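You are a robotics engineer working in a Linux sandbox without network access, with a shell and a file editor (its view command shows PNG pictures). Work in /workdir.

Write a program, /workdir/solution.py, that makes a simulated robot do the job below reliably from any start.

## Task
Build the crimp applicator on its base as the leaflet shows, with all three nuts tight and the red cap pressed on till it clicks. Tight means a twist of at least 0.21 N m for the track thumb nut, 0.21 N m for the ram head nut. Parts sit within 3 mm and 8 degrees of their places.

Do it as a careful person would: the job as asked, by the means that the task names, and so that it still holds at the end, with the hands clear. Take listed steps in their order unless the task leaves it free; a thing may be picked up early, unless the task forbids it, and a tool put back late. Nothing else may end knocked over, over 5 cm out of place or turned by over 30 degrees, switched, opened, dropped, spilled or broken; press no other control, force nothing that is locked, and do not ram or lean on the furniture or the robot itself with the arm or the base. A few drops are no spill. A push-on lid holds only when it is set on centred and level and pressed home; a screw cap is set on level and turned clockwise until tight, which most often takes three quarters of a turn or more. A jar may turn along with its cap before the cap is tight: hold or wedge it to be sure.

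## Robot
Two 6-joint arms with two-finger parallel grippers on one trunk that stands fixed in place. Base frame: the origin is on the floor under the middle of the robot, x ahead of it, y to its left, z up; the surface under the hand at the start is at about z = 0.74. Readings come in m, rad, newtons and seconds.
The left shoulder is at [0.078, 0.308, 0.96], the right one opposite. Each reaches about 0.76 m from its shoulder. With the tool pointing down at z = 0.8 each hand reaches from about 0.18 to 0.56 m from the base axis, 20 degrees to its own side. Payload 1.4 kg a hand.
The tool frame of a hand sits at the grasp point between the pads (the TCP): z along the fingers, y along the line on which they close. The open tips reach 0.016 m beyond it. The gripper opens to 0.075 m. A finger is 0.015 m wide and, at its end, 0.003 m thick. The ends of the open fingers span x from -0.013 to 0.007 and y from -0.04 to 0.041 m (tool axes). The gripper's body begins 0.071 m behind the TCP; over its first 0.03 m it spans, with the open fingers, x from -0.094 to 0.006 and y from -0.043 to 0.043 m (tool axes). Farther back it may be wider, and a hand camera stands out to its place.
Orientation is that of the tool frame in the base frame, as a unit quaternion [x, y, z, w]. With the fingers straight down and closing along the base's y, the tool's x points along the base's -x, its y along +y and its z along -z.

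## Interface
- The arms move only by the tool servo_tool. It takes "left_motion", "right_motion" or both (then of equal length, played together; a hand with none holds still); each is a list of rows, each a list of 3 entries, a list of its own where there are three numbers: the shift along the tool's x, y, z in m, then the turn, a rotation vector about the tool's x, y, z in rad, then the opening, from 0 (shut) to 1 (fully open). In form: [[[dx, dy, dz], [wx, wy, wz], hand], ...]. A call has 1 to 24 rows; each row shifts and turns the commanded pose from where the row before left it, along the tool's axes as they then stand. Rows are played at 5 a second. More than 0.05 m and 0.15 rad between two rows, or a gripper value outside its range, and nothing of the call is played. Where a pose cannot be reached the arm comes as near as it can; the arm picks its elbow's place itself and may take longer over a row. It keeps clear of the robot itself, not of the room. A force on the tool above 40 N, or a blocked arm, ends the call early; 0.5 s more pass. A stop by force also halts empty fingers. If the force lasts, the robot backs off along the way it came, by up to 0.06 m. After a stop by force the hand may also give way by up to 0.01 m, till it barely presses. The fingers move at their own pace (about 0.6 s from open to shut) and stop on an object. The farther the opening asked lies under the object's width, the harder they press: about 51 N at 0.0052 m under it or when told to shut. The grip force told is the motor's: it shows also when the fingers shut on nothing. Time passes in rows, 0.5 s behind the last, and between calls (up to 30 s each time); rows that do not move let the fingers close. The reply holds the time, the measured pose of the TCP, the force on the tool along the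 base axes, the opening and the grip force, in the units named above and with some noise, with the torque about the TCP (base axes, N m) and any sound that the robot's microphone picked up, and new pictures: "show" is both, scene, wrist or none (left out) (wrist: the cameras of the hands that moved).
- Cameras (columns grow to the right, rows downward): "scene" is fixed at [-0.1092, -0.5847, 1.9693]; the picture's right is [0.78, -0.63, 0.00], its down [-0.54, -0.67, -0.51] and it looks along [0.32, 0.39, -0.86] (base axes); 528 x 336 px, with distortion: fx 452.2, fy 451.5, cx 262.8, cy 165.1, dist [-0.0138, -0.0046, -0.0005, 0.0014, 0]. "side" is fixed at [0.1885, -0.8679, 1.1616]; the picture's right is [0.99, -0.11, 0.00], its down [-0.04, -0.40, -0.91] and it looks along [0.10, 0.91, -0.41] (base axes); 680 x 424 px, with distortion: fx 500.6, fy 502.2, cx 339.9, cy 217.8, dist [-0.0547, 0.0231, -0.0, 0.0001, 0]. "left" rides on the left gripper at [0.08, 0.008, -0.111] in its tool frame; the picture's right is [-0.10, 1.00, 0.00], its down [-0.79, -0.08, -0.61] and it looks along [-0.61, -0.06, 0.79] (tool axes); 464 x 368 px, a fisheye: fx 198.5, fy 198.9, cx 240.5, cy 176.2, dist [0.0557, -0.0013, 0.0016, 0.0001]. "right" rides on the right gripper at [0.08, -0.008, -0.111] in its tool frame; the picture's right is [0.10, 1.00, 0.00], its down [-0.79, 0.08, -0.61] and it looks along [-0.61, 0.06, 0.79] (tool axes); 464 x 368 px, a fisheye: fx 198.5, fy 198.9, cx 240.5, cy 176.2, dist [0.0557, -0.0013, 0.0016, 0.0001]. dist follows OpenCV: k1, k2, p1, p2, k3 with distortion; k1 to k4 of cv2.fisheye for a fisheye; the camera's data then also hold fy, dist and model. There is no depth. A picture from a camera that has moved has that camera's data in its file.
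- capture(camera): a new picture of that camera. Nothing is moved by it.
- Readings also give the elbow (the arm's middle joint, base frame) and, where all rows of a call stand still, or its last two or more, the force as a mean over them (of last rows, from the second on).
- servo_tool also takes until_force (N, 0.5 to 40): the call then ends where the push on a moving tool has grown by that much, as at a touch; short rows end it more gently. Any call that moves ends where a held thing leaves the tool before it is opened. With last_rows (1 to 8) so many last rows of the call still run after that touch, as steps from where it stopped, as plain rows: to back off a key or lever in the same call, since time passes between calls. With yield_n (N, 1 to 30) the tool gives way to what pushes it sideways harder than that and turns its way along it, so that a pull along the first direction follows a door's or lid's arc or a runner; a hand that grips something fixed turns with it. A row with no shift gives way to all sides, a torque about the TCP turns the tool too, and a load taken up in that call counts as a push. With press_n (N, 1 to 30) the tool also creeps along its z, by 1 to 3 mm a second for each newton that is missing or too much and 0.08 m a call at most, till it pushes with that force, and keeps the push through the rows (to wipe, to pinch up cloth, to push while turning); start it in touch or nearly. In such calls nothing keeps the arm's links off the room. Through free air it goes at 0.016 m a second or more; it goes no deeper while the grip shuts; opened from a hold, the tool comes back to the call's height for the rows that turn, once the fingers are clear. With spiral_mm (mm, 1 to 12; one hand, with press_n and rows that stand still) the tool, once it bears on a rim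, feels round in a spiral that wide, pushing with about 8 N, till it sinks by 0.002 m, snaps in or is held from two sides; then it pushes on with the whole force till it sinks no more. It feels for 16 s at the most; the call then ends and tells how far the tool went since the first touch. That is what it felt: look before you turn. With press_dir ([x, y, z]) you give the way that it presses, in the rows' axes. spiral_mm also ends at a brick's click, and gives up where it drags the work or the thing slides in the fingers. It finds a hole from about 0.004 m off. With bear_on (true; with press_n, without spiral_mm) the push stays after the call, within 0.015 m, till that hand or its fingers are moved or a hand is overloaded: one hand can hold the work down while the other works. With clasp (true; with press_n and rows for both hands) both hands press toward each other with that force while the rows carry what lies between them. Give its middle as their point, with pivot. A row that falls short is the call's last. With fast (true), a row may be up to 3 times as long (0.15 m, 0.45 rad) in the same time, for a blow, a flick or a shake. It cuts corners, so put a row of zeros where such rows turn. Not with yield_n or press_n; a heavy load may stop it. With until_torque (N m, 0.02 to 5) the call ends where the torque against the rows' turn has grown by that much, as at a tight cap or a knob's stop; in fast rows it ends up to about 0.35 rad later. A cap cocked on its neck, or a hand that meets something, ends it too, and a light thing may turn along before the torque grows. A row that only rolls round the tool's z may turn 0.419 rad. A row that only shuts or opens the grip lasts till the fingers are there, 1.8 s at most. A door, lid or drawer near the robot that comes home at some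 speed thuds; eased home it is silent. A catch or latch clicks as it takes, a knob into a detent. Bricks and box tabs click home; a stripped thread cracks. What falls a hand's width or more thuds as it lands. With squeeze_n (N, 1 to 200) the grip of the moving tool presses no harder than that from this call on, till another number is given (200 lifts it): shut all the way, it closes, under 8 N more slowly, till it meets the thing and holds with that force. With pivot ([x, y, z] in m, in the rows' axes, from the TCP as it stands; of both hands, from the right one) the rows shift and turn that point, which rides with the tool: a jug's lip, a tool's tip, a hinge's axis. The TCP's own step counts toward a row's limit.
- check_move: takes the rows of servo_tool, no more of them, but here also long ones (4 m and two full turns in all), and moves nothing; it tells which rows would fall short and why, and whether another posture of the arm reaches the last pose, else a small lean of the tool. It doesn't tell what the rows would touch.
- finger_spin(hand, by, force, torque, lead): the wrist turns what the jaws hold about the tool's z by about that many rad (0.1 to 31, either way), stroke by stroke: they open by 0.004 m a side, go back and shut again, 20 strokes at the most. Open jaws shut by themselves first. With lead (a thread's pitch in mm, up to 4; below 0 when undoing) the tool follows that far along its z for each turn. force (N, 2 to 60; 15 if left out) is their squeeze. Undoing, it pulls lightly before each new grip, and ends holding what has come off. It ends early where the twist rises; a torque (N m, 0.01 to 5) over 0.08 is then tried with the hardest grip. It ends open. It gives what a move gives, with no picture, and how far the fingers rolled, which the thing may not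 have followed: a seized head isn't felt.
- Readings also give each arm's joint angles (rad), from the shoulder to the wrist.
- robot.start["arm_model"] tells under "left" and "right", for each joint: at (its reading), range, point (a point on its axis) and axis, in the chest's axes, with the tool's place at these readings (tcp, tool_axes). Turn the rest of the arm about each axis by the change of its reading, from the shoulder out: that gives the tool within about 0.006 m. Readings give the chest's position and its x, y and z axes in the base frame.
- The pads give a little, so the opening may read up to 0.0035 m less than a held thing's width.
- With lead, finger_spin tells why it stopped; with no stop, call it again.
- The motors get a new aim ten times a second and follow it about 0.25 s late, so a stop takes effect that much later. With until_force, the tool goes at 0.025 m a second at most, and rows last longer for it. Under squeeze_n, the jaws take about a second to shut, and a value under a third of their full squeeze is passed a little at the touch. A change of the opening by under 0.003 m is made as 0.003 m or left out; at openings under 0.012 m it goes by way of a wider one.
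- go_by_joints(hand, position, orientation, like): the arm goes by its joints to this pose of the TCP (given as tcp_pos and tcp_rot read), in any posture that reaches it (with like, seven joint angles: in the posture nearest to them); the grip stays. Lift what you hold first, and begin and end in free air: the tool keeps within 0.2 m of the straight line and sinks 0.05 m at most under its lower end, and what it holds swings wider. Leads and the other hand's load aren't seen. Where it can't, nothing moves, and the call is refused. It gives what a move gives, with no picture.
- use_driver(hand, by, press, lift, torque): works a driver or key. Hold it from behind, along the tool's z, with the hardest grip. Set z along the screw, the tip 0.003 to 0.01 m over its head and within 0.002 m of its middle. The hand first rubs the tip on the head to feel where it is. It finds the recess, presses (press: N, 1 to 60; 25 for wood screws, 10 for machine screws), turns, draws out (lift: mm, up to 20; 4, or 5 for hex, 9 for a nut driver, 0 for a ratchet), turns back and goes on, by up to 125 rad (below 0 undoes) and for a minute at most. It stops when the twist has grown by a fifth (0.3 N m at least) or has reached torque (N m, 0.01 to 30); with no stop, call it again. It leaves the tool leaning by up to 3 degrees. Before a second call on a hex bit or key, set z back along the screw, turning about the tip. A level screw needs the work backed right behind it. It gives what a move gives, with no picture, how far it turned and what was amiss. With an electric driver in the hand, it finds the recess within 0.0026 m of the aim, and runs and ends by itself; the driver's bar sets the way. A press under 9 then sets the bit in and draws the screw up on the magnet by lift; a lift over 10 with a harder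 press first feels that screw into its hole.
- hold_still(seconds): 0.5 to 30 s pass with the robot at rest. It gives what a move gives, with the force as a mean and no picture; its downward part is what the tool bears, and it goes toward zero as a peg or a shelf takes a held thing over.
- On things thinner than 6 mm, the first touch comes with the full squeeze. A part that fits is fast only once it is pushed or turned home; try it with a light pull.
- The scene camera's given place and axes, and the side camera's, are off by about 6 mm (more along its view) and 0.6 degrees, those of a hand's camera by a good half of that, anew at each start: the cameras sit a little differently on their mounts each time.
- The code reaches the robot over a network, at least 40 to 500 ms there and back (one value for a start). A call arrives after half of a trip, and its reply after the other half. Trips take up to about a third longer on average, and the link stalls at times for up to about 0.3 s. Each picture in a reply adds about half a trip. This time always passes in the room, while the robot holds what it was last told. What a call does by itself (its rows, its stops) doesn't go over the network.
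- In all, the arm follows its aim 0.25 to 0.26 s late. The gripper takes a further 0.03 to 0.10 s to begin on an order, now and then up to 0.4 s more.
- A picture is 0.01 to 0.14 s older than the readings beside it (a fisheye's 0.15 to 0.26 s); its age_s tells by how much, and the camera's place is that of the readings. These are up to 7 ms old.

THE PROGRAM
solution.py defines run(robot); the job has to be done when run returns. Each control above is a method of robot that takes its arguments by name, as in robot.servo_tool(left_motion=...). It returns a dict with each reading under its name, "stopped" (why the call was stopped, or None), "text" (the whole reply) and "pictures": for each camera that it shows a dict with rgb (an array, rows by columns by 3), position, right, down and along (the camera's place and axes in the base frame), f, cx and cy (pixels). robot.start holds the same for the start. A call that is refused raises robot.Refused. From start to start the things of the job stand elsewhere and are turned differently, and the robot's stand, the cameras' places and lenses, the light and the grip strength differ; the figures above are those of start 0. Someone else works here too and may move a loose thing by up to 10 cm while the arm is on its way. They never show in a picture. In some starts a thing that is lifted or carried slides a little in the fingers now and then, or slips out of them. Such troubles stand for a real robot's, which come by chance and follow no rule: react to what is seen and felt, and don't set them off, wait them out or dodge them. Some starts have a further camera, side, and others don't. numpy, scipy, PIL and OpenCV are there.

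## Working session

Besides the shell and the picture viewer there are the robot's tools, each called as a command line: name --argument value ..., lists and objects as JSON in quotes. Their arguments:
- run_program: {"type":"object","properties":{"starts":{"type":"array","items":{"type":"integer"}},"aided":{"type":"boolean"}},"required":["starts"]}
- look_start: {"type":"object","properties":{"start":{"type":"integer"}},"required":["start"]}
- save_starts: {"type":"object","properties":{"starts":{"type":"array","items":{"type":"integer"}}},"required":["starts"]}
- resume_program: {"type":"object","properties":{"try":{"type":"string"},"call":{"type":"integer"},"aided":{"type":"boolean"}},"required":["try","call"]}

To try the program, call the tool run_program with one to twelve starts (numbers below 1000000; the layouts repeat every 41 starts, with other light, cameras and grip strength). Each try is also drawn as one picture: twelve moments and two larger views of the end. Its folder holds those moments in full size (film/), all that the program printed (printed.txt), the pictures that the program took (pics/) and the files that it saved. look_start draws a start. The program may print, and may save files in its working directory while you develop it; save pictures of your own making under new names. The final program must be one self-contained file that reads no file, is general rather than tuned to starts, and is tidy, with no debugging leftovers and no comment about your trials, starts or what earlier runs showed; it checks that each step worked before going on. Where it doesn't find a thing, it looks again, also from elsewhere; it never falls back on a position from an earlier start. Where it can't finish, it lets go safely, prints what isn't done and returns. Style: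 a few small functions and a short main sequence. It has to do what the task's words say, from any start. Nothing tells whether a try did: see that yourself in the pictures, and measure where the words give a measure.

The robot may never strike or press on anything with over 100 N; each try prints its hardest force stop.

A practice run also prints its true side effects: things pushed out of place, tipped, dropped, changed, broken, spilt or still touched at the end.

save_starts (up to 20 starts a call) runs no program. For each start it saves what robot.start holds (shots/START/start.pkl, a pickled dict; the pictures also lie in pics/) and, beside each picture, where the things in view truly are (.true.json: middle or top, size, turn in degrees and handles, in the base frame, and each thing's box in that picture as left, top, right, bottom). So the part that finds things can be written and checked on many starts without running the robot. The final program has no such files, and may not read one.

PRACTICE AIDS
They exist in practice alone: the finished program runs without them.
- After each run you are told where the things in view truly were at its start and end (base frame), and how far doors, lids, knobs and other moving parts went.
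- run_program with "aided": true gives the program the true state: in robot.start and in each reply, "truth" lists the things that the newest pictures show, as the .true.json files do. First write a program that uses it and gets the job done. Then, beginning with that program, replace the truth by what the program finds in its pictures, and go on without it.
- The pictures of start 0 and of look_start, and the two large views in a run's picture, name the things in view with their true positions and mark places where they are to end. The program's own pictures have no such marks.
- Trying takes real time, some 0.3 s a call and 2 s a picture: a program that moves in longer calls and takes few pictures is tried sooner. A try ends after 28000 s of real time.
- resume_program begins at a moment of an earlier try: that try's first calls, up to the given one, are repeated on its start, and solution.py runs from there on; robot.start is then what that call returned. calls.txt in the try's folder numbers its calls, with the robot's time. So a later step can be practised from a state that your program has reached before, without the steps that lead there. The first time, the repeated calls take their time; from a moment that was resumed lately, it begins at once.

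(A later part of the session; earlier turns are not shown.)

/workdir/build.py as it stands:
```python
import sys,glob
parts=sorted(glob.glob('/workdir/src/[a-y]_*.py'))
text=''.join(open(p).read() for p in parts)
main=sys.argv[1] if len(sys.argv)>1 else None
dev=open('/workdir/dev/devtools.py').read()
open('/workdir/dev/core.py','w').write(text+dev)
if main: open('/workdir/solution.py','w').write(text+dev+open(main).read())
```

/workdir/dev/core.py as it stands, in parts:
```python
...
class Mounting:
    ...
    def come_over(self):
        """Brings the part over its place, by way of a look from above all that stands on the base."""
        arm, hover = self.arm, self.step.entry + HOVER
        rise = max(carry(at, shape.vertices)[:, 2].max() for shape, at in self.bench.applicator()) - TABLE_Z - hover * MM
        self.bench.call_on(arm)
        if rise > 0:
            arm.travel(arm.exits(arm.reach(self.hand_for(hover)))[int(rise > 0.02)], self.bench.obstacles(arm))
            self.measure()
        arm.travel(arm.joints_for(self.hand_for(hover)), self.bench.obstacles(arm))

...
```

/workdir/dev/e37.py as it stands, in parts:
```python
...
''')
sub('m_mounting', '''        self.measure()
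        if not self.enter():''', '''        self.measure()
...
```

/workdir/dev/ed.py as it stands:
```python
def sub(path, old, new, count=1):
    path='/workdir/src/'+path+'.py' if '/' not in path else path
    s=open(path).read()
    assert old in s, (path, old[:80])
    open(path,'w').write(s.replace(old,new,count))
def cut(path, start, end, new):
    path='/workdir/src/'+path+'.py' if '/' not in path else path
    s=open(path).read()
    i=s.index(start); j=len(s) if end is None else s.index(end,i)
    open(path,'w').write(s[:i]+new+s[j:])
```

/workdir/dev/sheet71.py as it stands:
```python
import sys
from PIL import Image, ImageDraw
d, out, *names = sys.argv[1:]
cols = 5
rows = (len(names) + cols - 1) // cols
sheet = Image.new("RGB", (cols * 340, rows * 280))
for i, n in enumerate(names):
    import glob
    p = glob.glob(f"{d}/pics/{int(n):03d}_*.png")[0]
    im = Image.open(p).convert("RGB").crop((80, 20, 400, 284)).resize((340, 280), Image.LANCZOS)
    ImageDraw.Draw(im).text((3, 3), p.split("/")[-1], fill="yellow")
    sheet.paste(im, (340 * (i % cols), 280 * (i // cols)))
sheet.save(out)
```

View /workdir/v/t276.png

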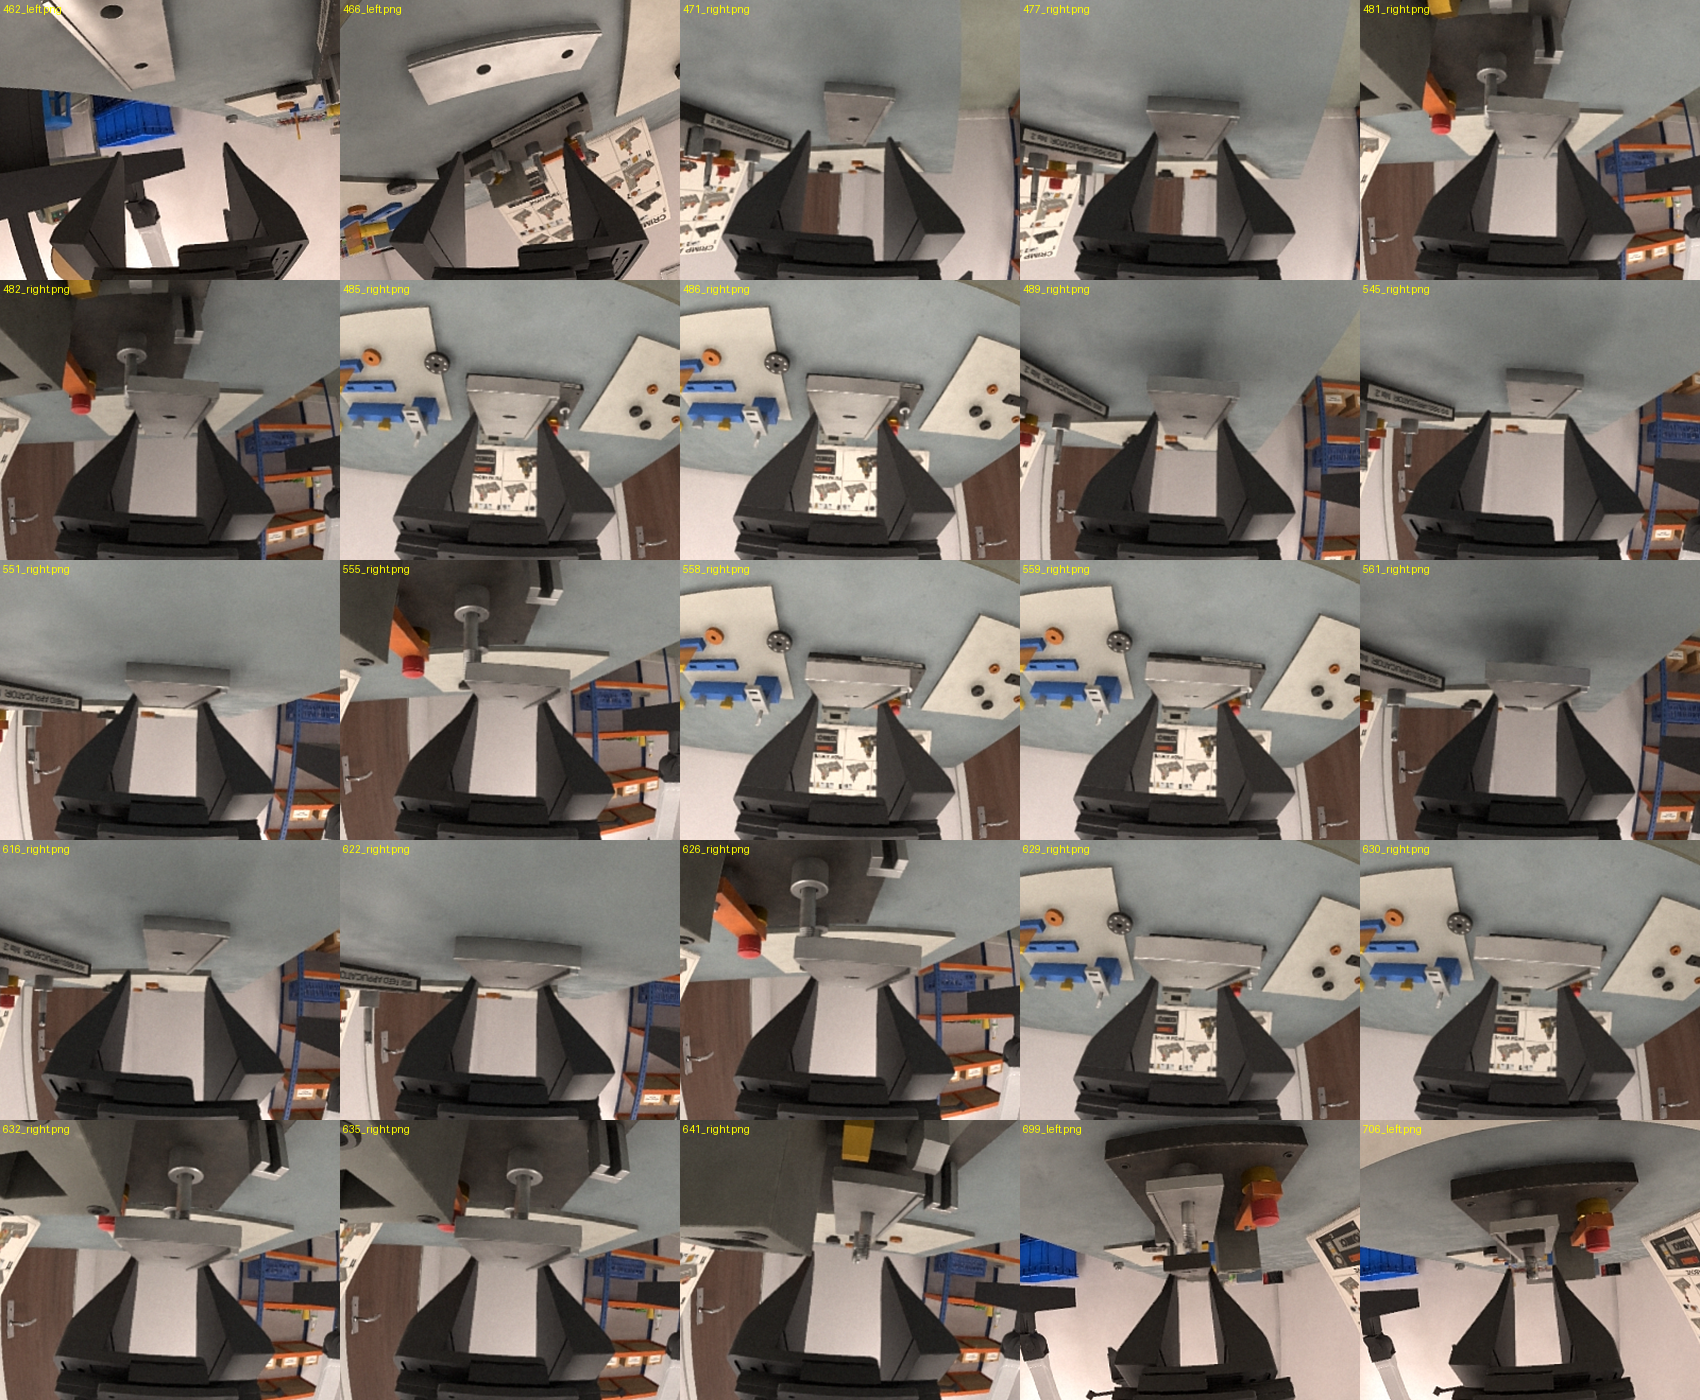

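```bash
cd /workdir/dev && cat > e45.py <<'E'
from ed import *
sub('m_mounting', '''        """Brings the part over its place, by way of a look from above all that stands on the base."""''',
 '''        """Brings the part over its place, by way of a look from higher up if it is heavy or has to pass over something."""''')
sub('m_mounting', '''        if rise > 0:
''', '''        if rise > 0 or self.part.kind.weight:
''')
E
python e45.py; cd ..; python build.py; ls runs/071_start279/pics | grep png | sort -n | awk -F_ '$1>500 && $1<960 {printf "%s ", $1}'; cat src/n_screwing.py | head -60
```

```text
503 507 510 515 519 525 528 530 534 538 543 554 591 594 596 601 603 606 609 611 613 616 619 622 624 626 629 632 634 637 640 643 647 650 652 654 656 659 661 664 668 671 673 676 679 681 684 686 689 693 695 697 701 703 705 707 711 714 716 718 721 724 726 729 733 735 738 740 742 744 747 749 751 754 758 760 763 765 769 772 774 776 778 781 783 786 788 790 793 795 798 803 807 812 819 821 825 829 833 835 840 891 894 898 901 905 909 915 919 923 929 934 940 944 946 950 955 959 

# ---------------------------------------------------------------- screwing a nut down

SNUG, TIGHT = 0.18, 0.36
THREAD_TURNS, PITCH = 6.2, 1 * MM
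STROKE_SLACK = 11 * MM
STROKE_PACE = np.array([0.05, 0.08, 0.12, 0.15, 0.15, 0.4])


def stroke_rows(joints):
    """How many rows it takes from each posture to the next, for the hand to stay on its arc."""
    return np.abs(np.diff(joints, axis=0) / STROKE_PACE).max(1)


def best_stroke(bench, step, whim):
    """The arm, the hold and the two ends of the stroke that turns the seated nut fastest, well within reach."""
    seat = bench.base @ step.seat
    station = Station(bench, step.kind, seat, bench.things(step), STROKE_SLACK, 10 * MM)
    holds, _, own = grasps(step.kind)
    choices, best = np.flatnonzero(np.arange(len(own)) // len(TILTS) == 1), (np.inf,)
    for side, grasp in itertools.product((0, 1), choices):
        station.check(grasp)
        fancy = whim * bench.dice.uniform()
        joints = np.tile(bench.arms[side].joints_for(raised(seat, 3 * MM) @ ROUND @ holds[grasp]), (2, 1))
        costs, rows = np.tile(station.costs[side, grasp], 2), stroke_rows(joints)
        costs[~((joints[:, 2] > 0.7) & (np.abs(joints[:, 3:5]).max(1) < 1.38))] = np.inf
        for first, count in itertools.product(np.flatnonzero(np.isfinite(costs[:len(ROUND)])), range(1, 14)):
            cost = 3 * (12 + 2 * rows[first:first + count].sum()) / count + costs[first:first + count + 1].max() / 2 + fancy
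            if cost < best[0]:
                best = cost, bench.arms[side], holds[grasp], first * 15 * DEG, (first + count) * 15 * DEG
    if len(best) == 1:
        raise Trouble(f"no hand can turn the {step.kind.name}")
    return best[1:]


class Screwing:
    """A hand at a nut that sits on its thread. Angles are those of the hand about the thread."""

    def __init__(self, bench, step, attempt):
        self.bench, self.step, self.width = bench, step, grasps(step.kind)[1][0]
        self.arm, self.hold, self.low, self.high = best_stroke(bench, step, min(attempt, 5))
        note("screw", self.arm.side, self.low / DEG, self.high / DEG, "tilt", np.arccos(-self.hold[2, 2]) / DEG)
        self.seat, self.stops = bench.base @ step.seat, 0

    @property
    def angle(self):
        middle = (self.low + self.high) / 2
        return middle + heading(inverse(self.seat @ turn("z", middle)) @ self.arm.hand @ inverse(self.hold))

    def hands(self, angles):
        return raised(self.seat, 0.6 * PITCH * max(THREAD_TURNS - 1 - self.bench.turns, 0)) @ turn("z", angles) @ self.hold

    def arc(self, start, end, pace, force=0.0):
        """The motor aims that take the hand from one angle to the other while it bears down with the force."""
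        arm, angles = self.arm, np.linspace(start, end, 30)
        rows = np.r_[0, np.cumsum(np.maximum(stroke_rows(arm.joints_for(self.hands(angles))), abs(end - start) / 29 / pace))]
        path = arm.joints_for(self.hands(np.interp(np.linspace(0, rows[-1], int(rows[-1]) + 2), rows, angles)))
        push = [arm.strain(joints, -force * UP) for joints in path[1:]]
        return path[1:] + arm.droop + FRICTION * np.sign(np.diff(path, axis=0)) + push
```

```bash
cd /workdir && sed -i 's/crop((80, 20, 400, 284))/crop((20, 0, 460, 362))/' dev/sheet71.py && python dev/sheet71.py runs/071_start279 v/t279.png 591 594 596 601 640 643 647 689 693 695 744 747 749 795 798 803 807 812 819 821; grep -n "def times_missed" -A5 src/g_bench.py
```

```text
83:    def times_missed(self, kind, at):
84-        """How often a close look has not borne out a part of this kind there."""
85-        return sum(other is kind and norm(centre - kind.centre(at)) < 12 * MM for other, centre in self.misses)
86-
87-    def call_on(self, arm):
88-        """Gets the other arm out of this one's way."""
```

View /workdir/v/t279.png

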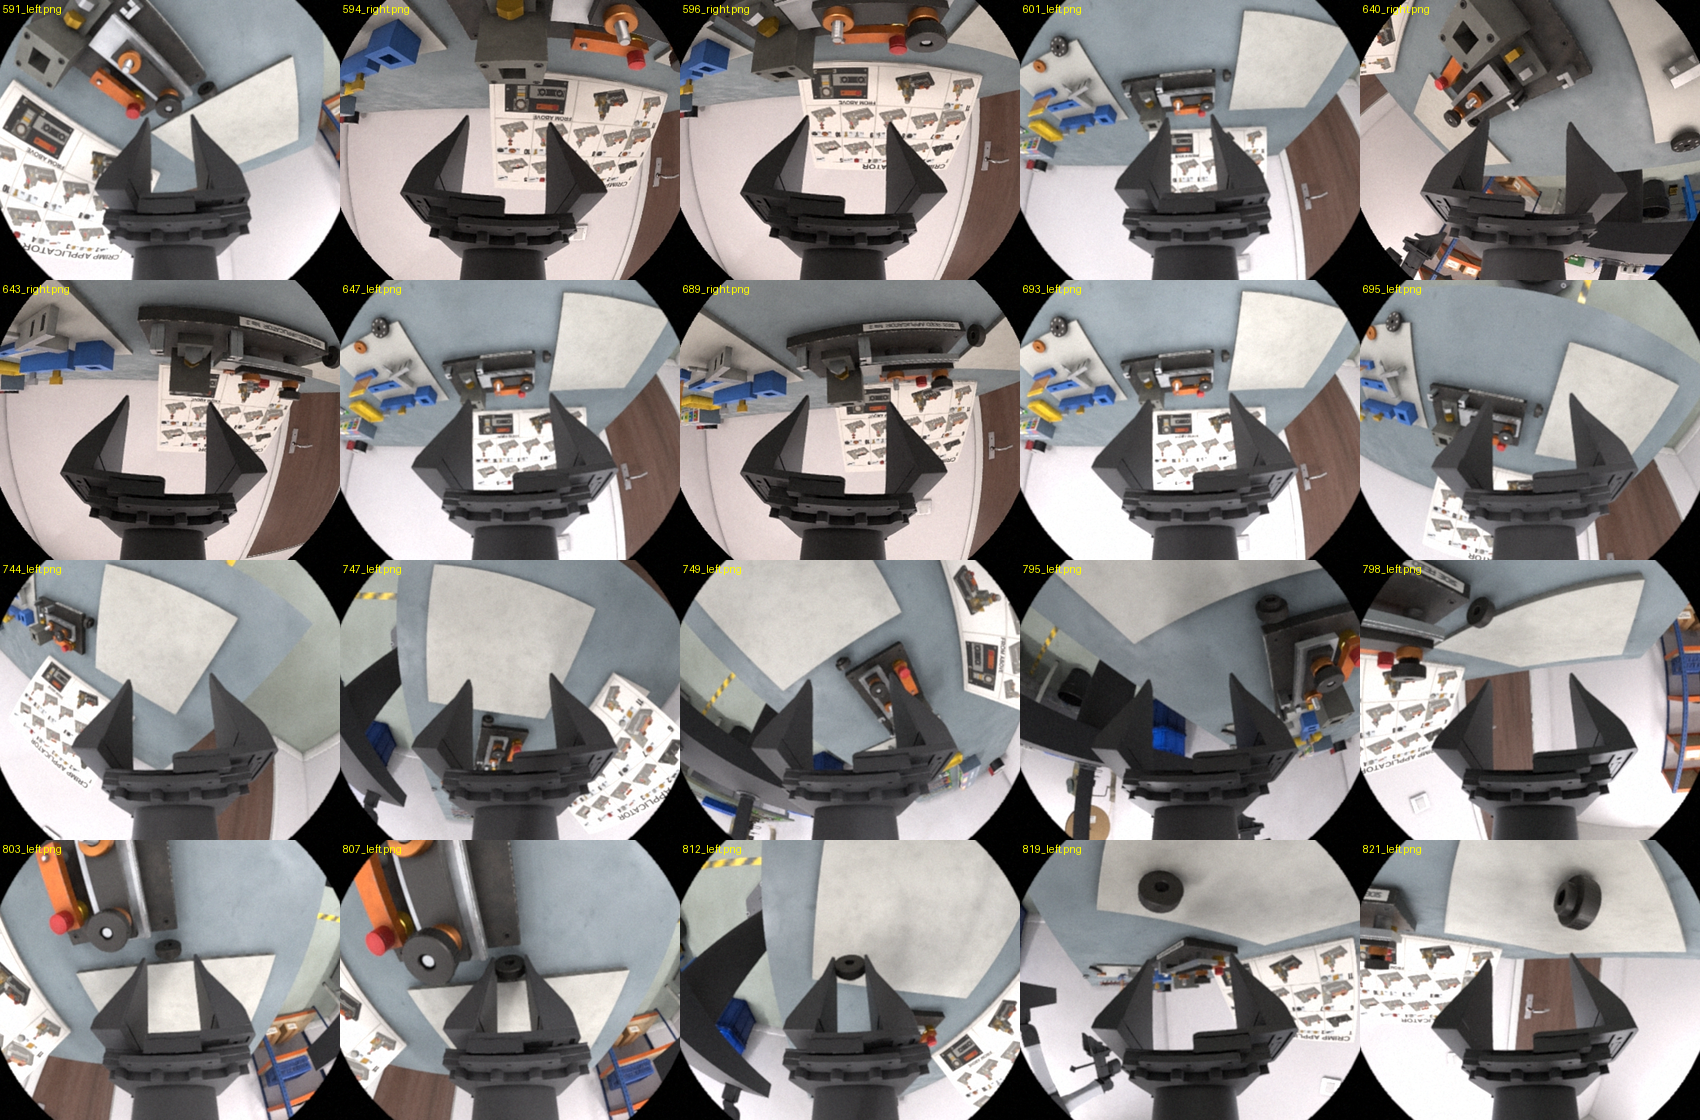

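```bash
cd /workdir && python final.py && wc -l solution.py && diff final_v2.py solution.py; grep -nE "note\(|show\(|open\(|pickle|truth|traceback" solution.py | head; ls runs | sed 's/.*start//' | sort -n | uniq | awk '$1>283' | tr '\n' ' '
```

```text
lines 2844 longest 128
undefined set()
never used set()
attributes never read set()
2844 solution.py
2026a2027,2042
> CAP_OVER = shift(z=CAP.shape.bounds[:, 2].sum()) @ OVER
> 
> 
> def hole_vote(at, views, others):
>     """From -1 to 1: whether those ends of the cap that face a view are dark in the middle just where its hole would be."""
>     rings, votes = np.vstack([radius * MM * ROUND[:, :3, 0] for radius in (1.5, 6.4)]), []
>     for view, (height, way) in itertools.product(views, zip(CAP.shape.bounds[:, 2], (-1, 1))):
>         end = at @ shift(z=height)
>         points, facing = carry(end, rings), way * end[:3, 2] @ unit(view.eye - end[:3, 3])
>         shown = view.within(view.project(points)) & ~hidden(view.eye, points, placed_planes(others + view.riders))
>         if facing > 0.25 and shown[:len(ROUND)].all() and shown.mean() > 0.8:
>             middle, rim = sample(view.image, view.project(points)[None])[0, :, 0].reshape(2, -1) + 1
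>             votes.append(way * np.clip((middle.mean() / np.median(rim) - 0.85) / 0.1, -1, 1))
>     return np.mean(votes) if votes else 0.0
> 
> 
2038a2055,2056
>         if kind is CAP and hole_vote(found.at, views, bench.things(part)) < 0:
>             found = fit(kind.shape, at @ CAP_OVER, views, doubt, bench.things(part), MEDIUM, found.at @ CAP_OVER, SURVEY_ERROR)
2042,2043d2059
<         if kind is CAP and found.at[2, 2] < -0.7:  # with its hole up it has all the edges of an upright one, and more
<             likelihood *= 1.07
2509c2525
<         """Brings the part over its place, by way of a look from above all that stands on the base."""
---
>         """Brings the part over its place, by way of a look from higher up if it is heavy or has to pass over something."""
2513c2529
<         if rise > 0:
---
>         if rise > 0 or self.part.kind.weight:
882:        """The room of the joints for these poses, by the motors' readings and in truth."""
285 289 298 302 
```

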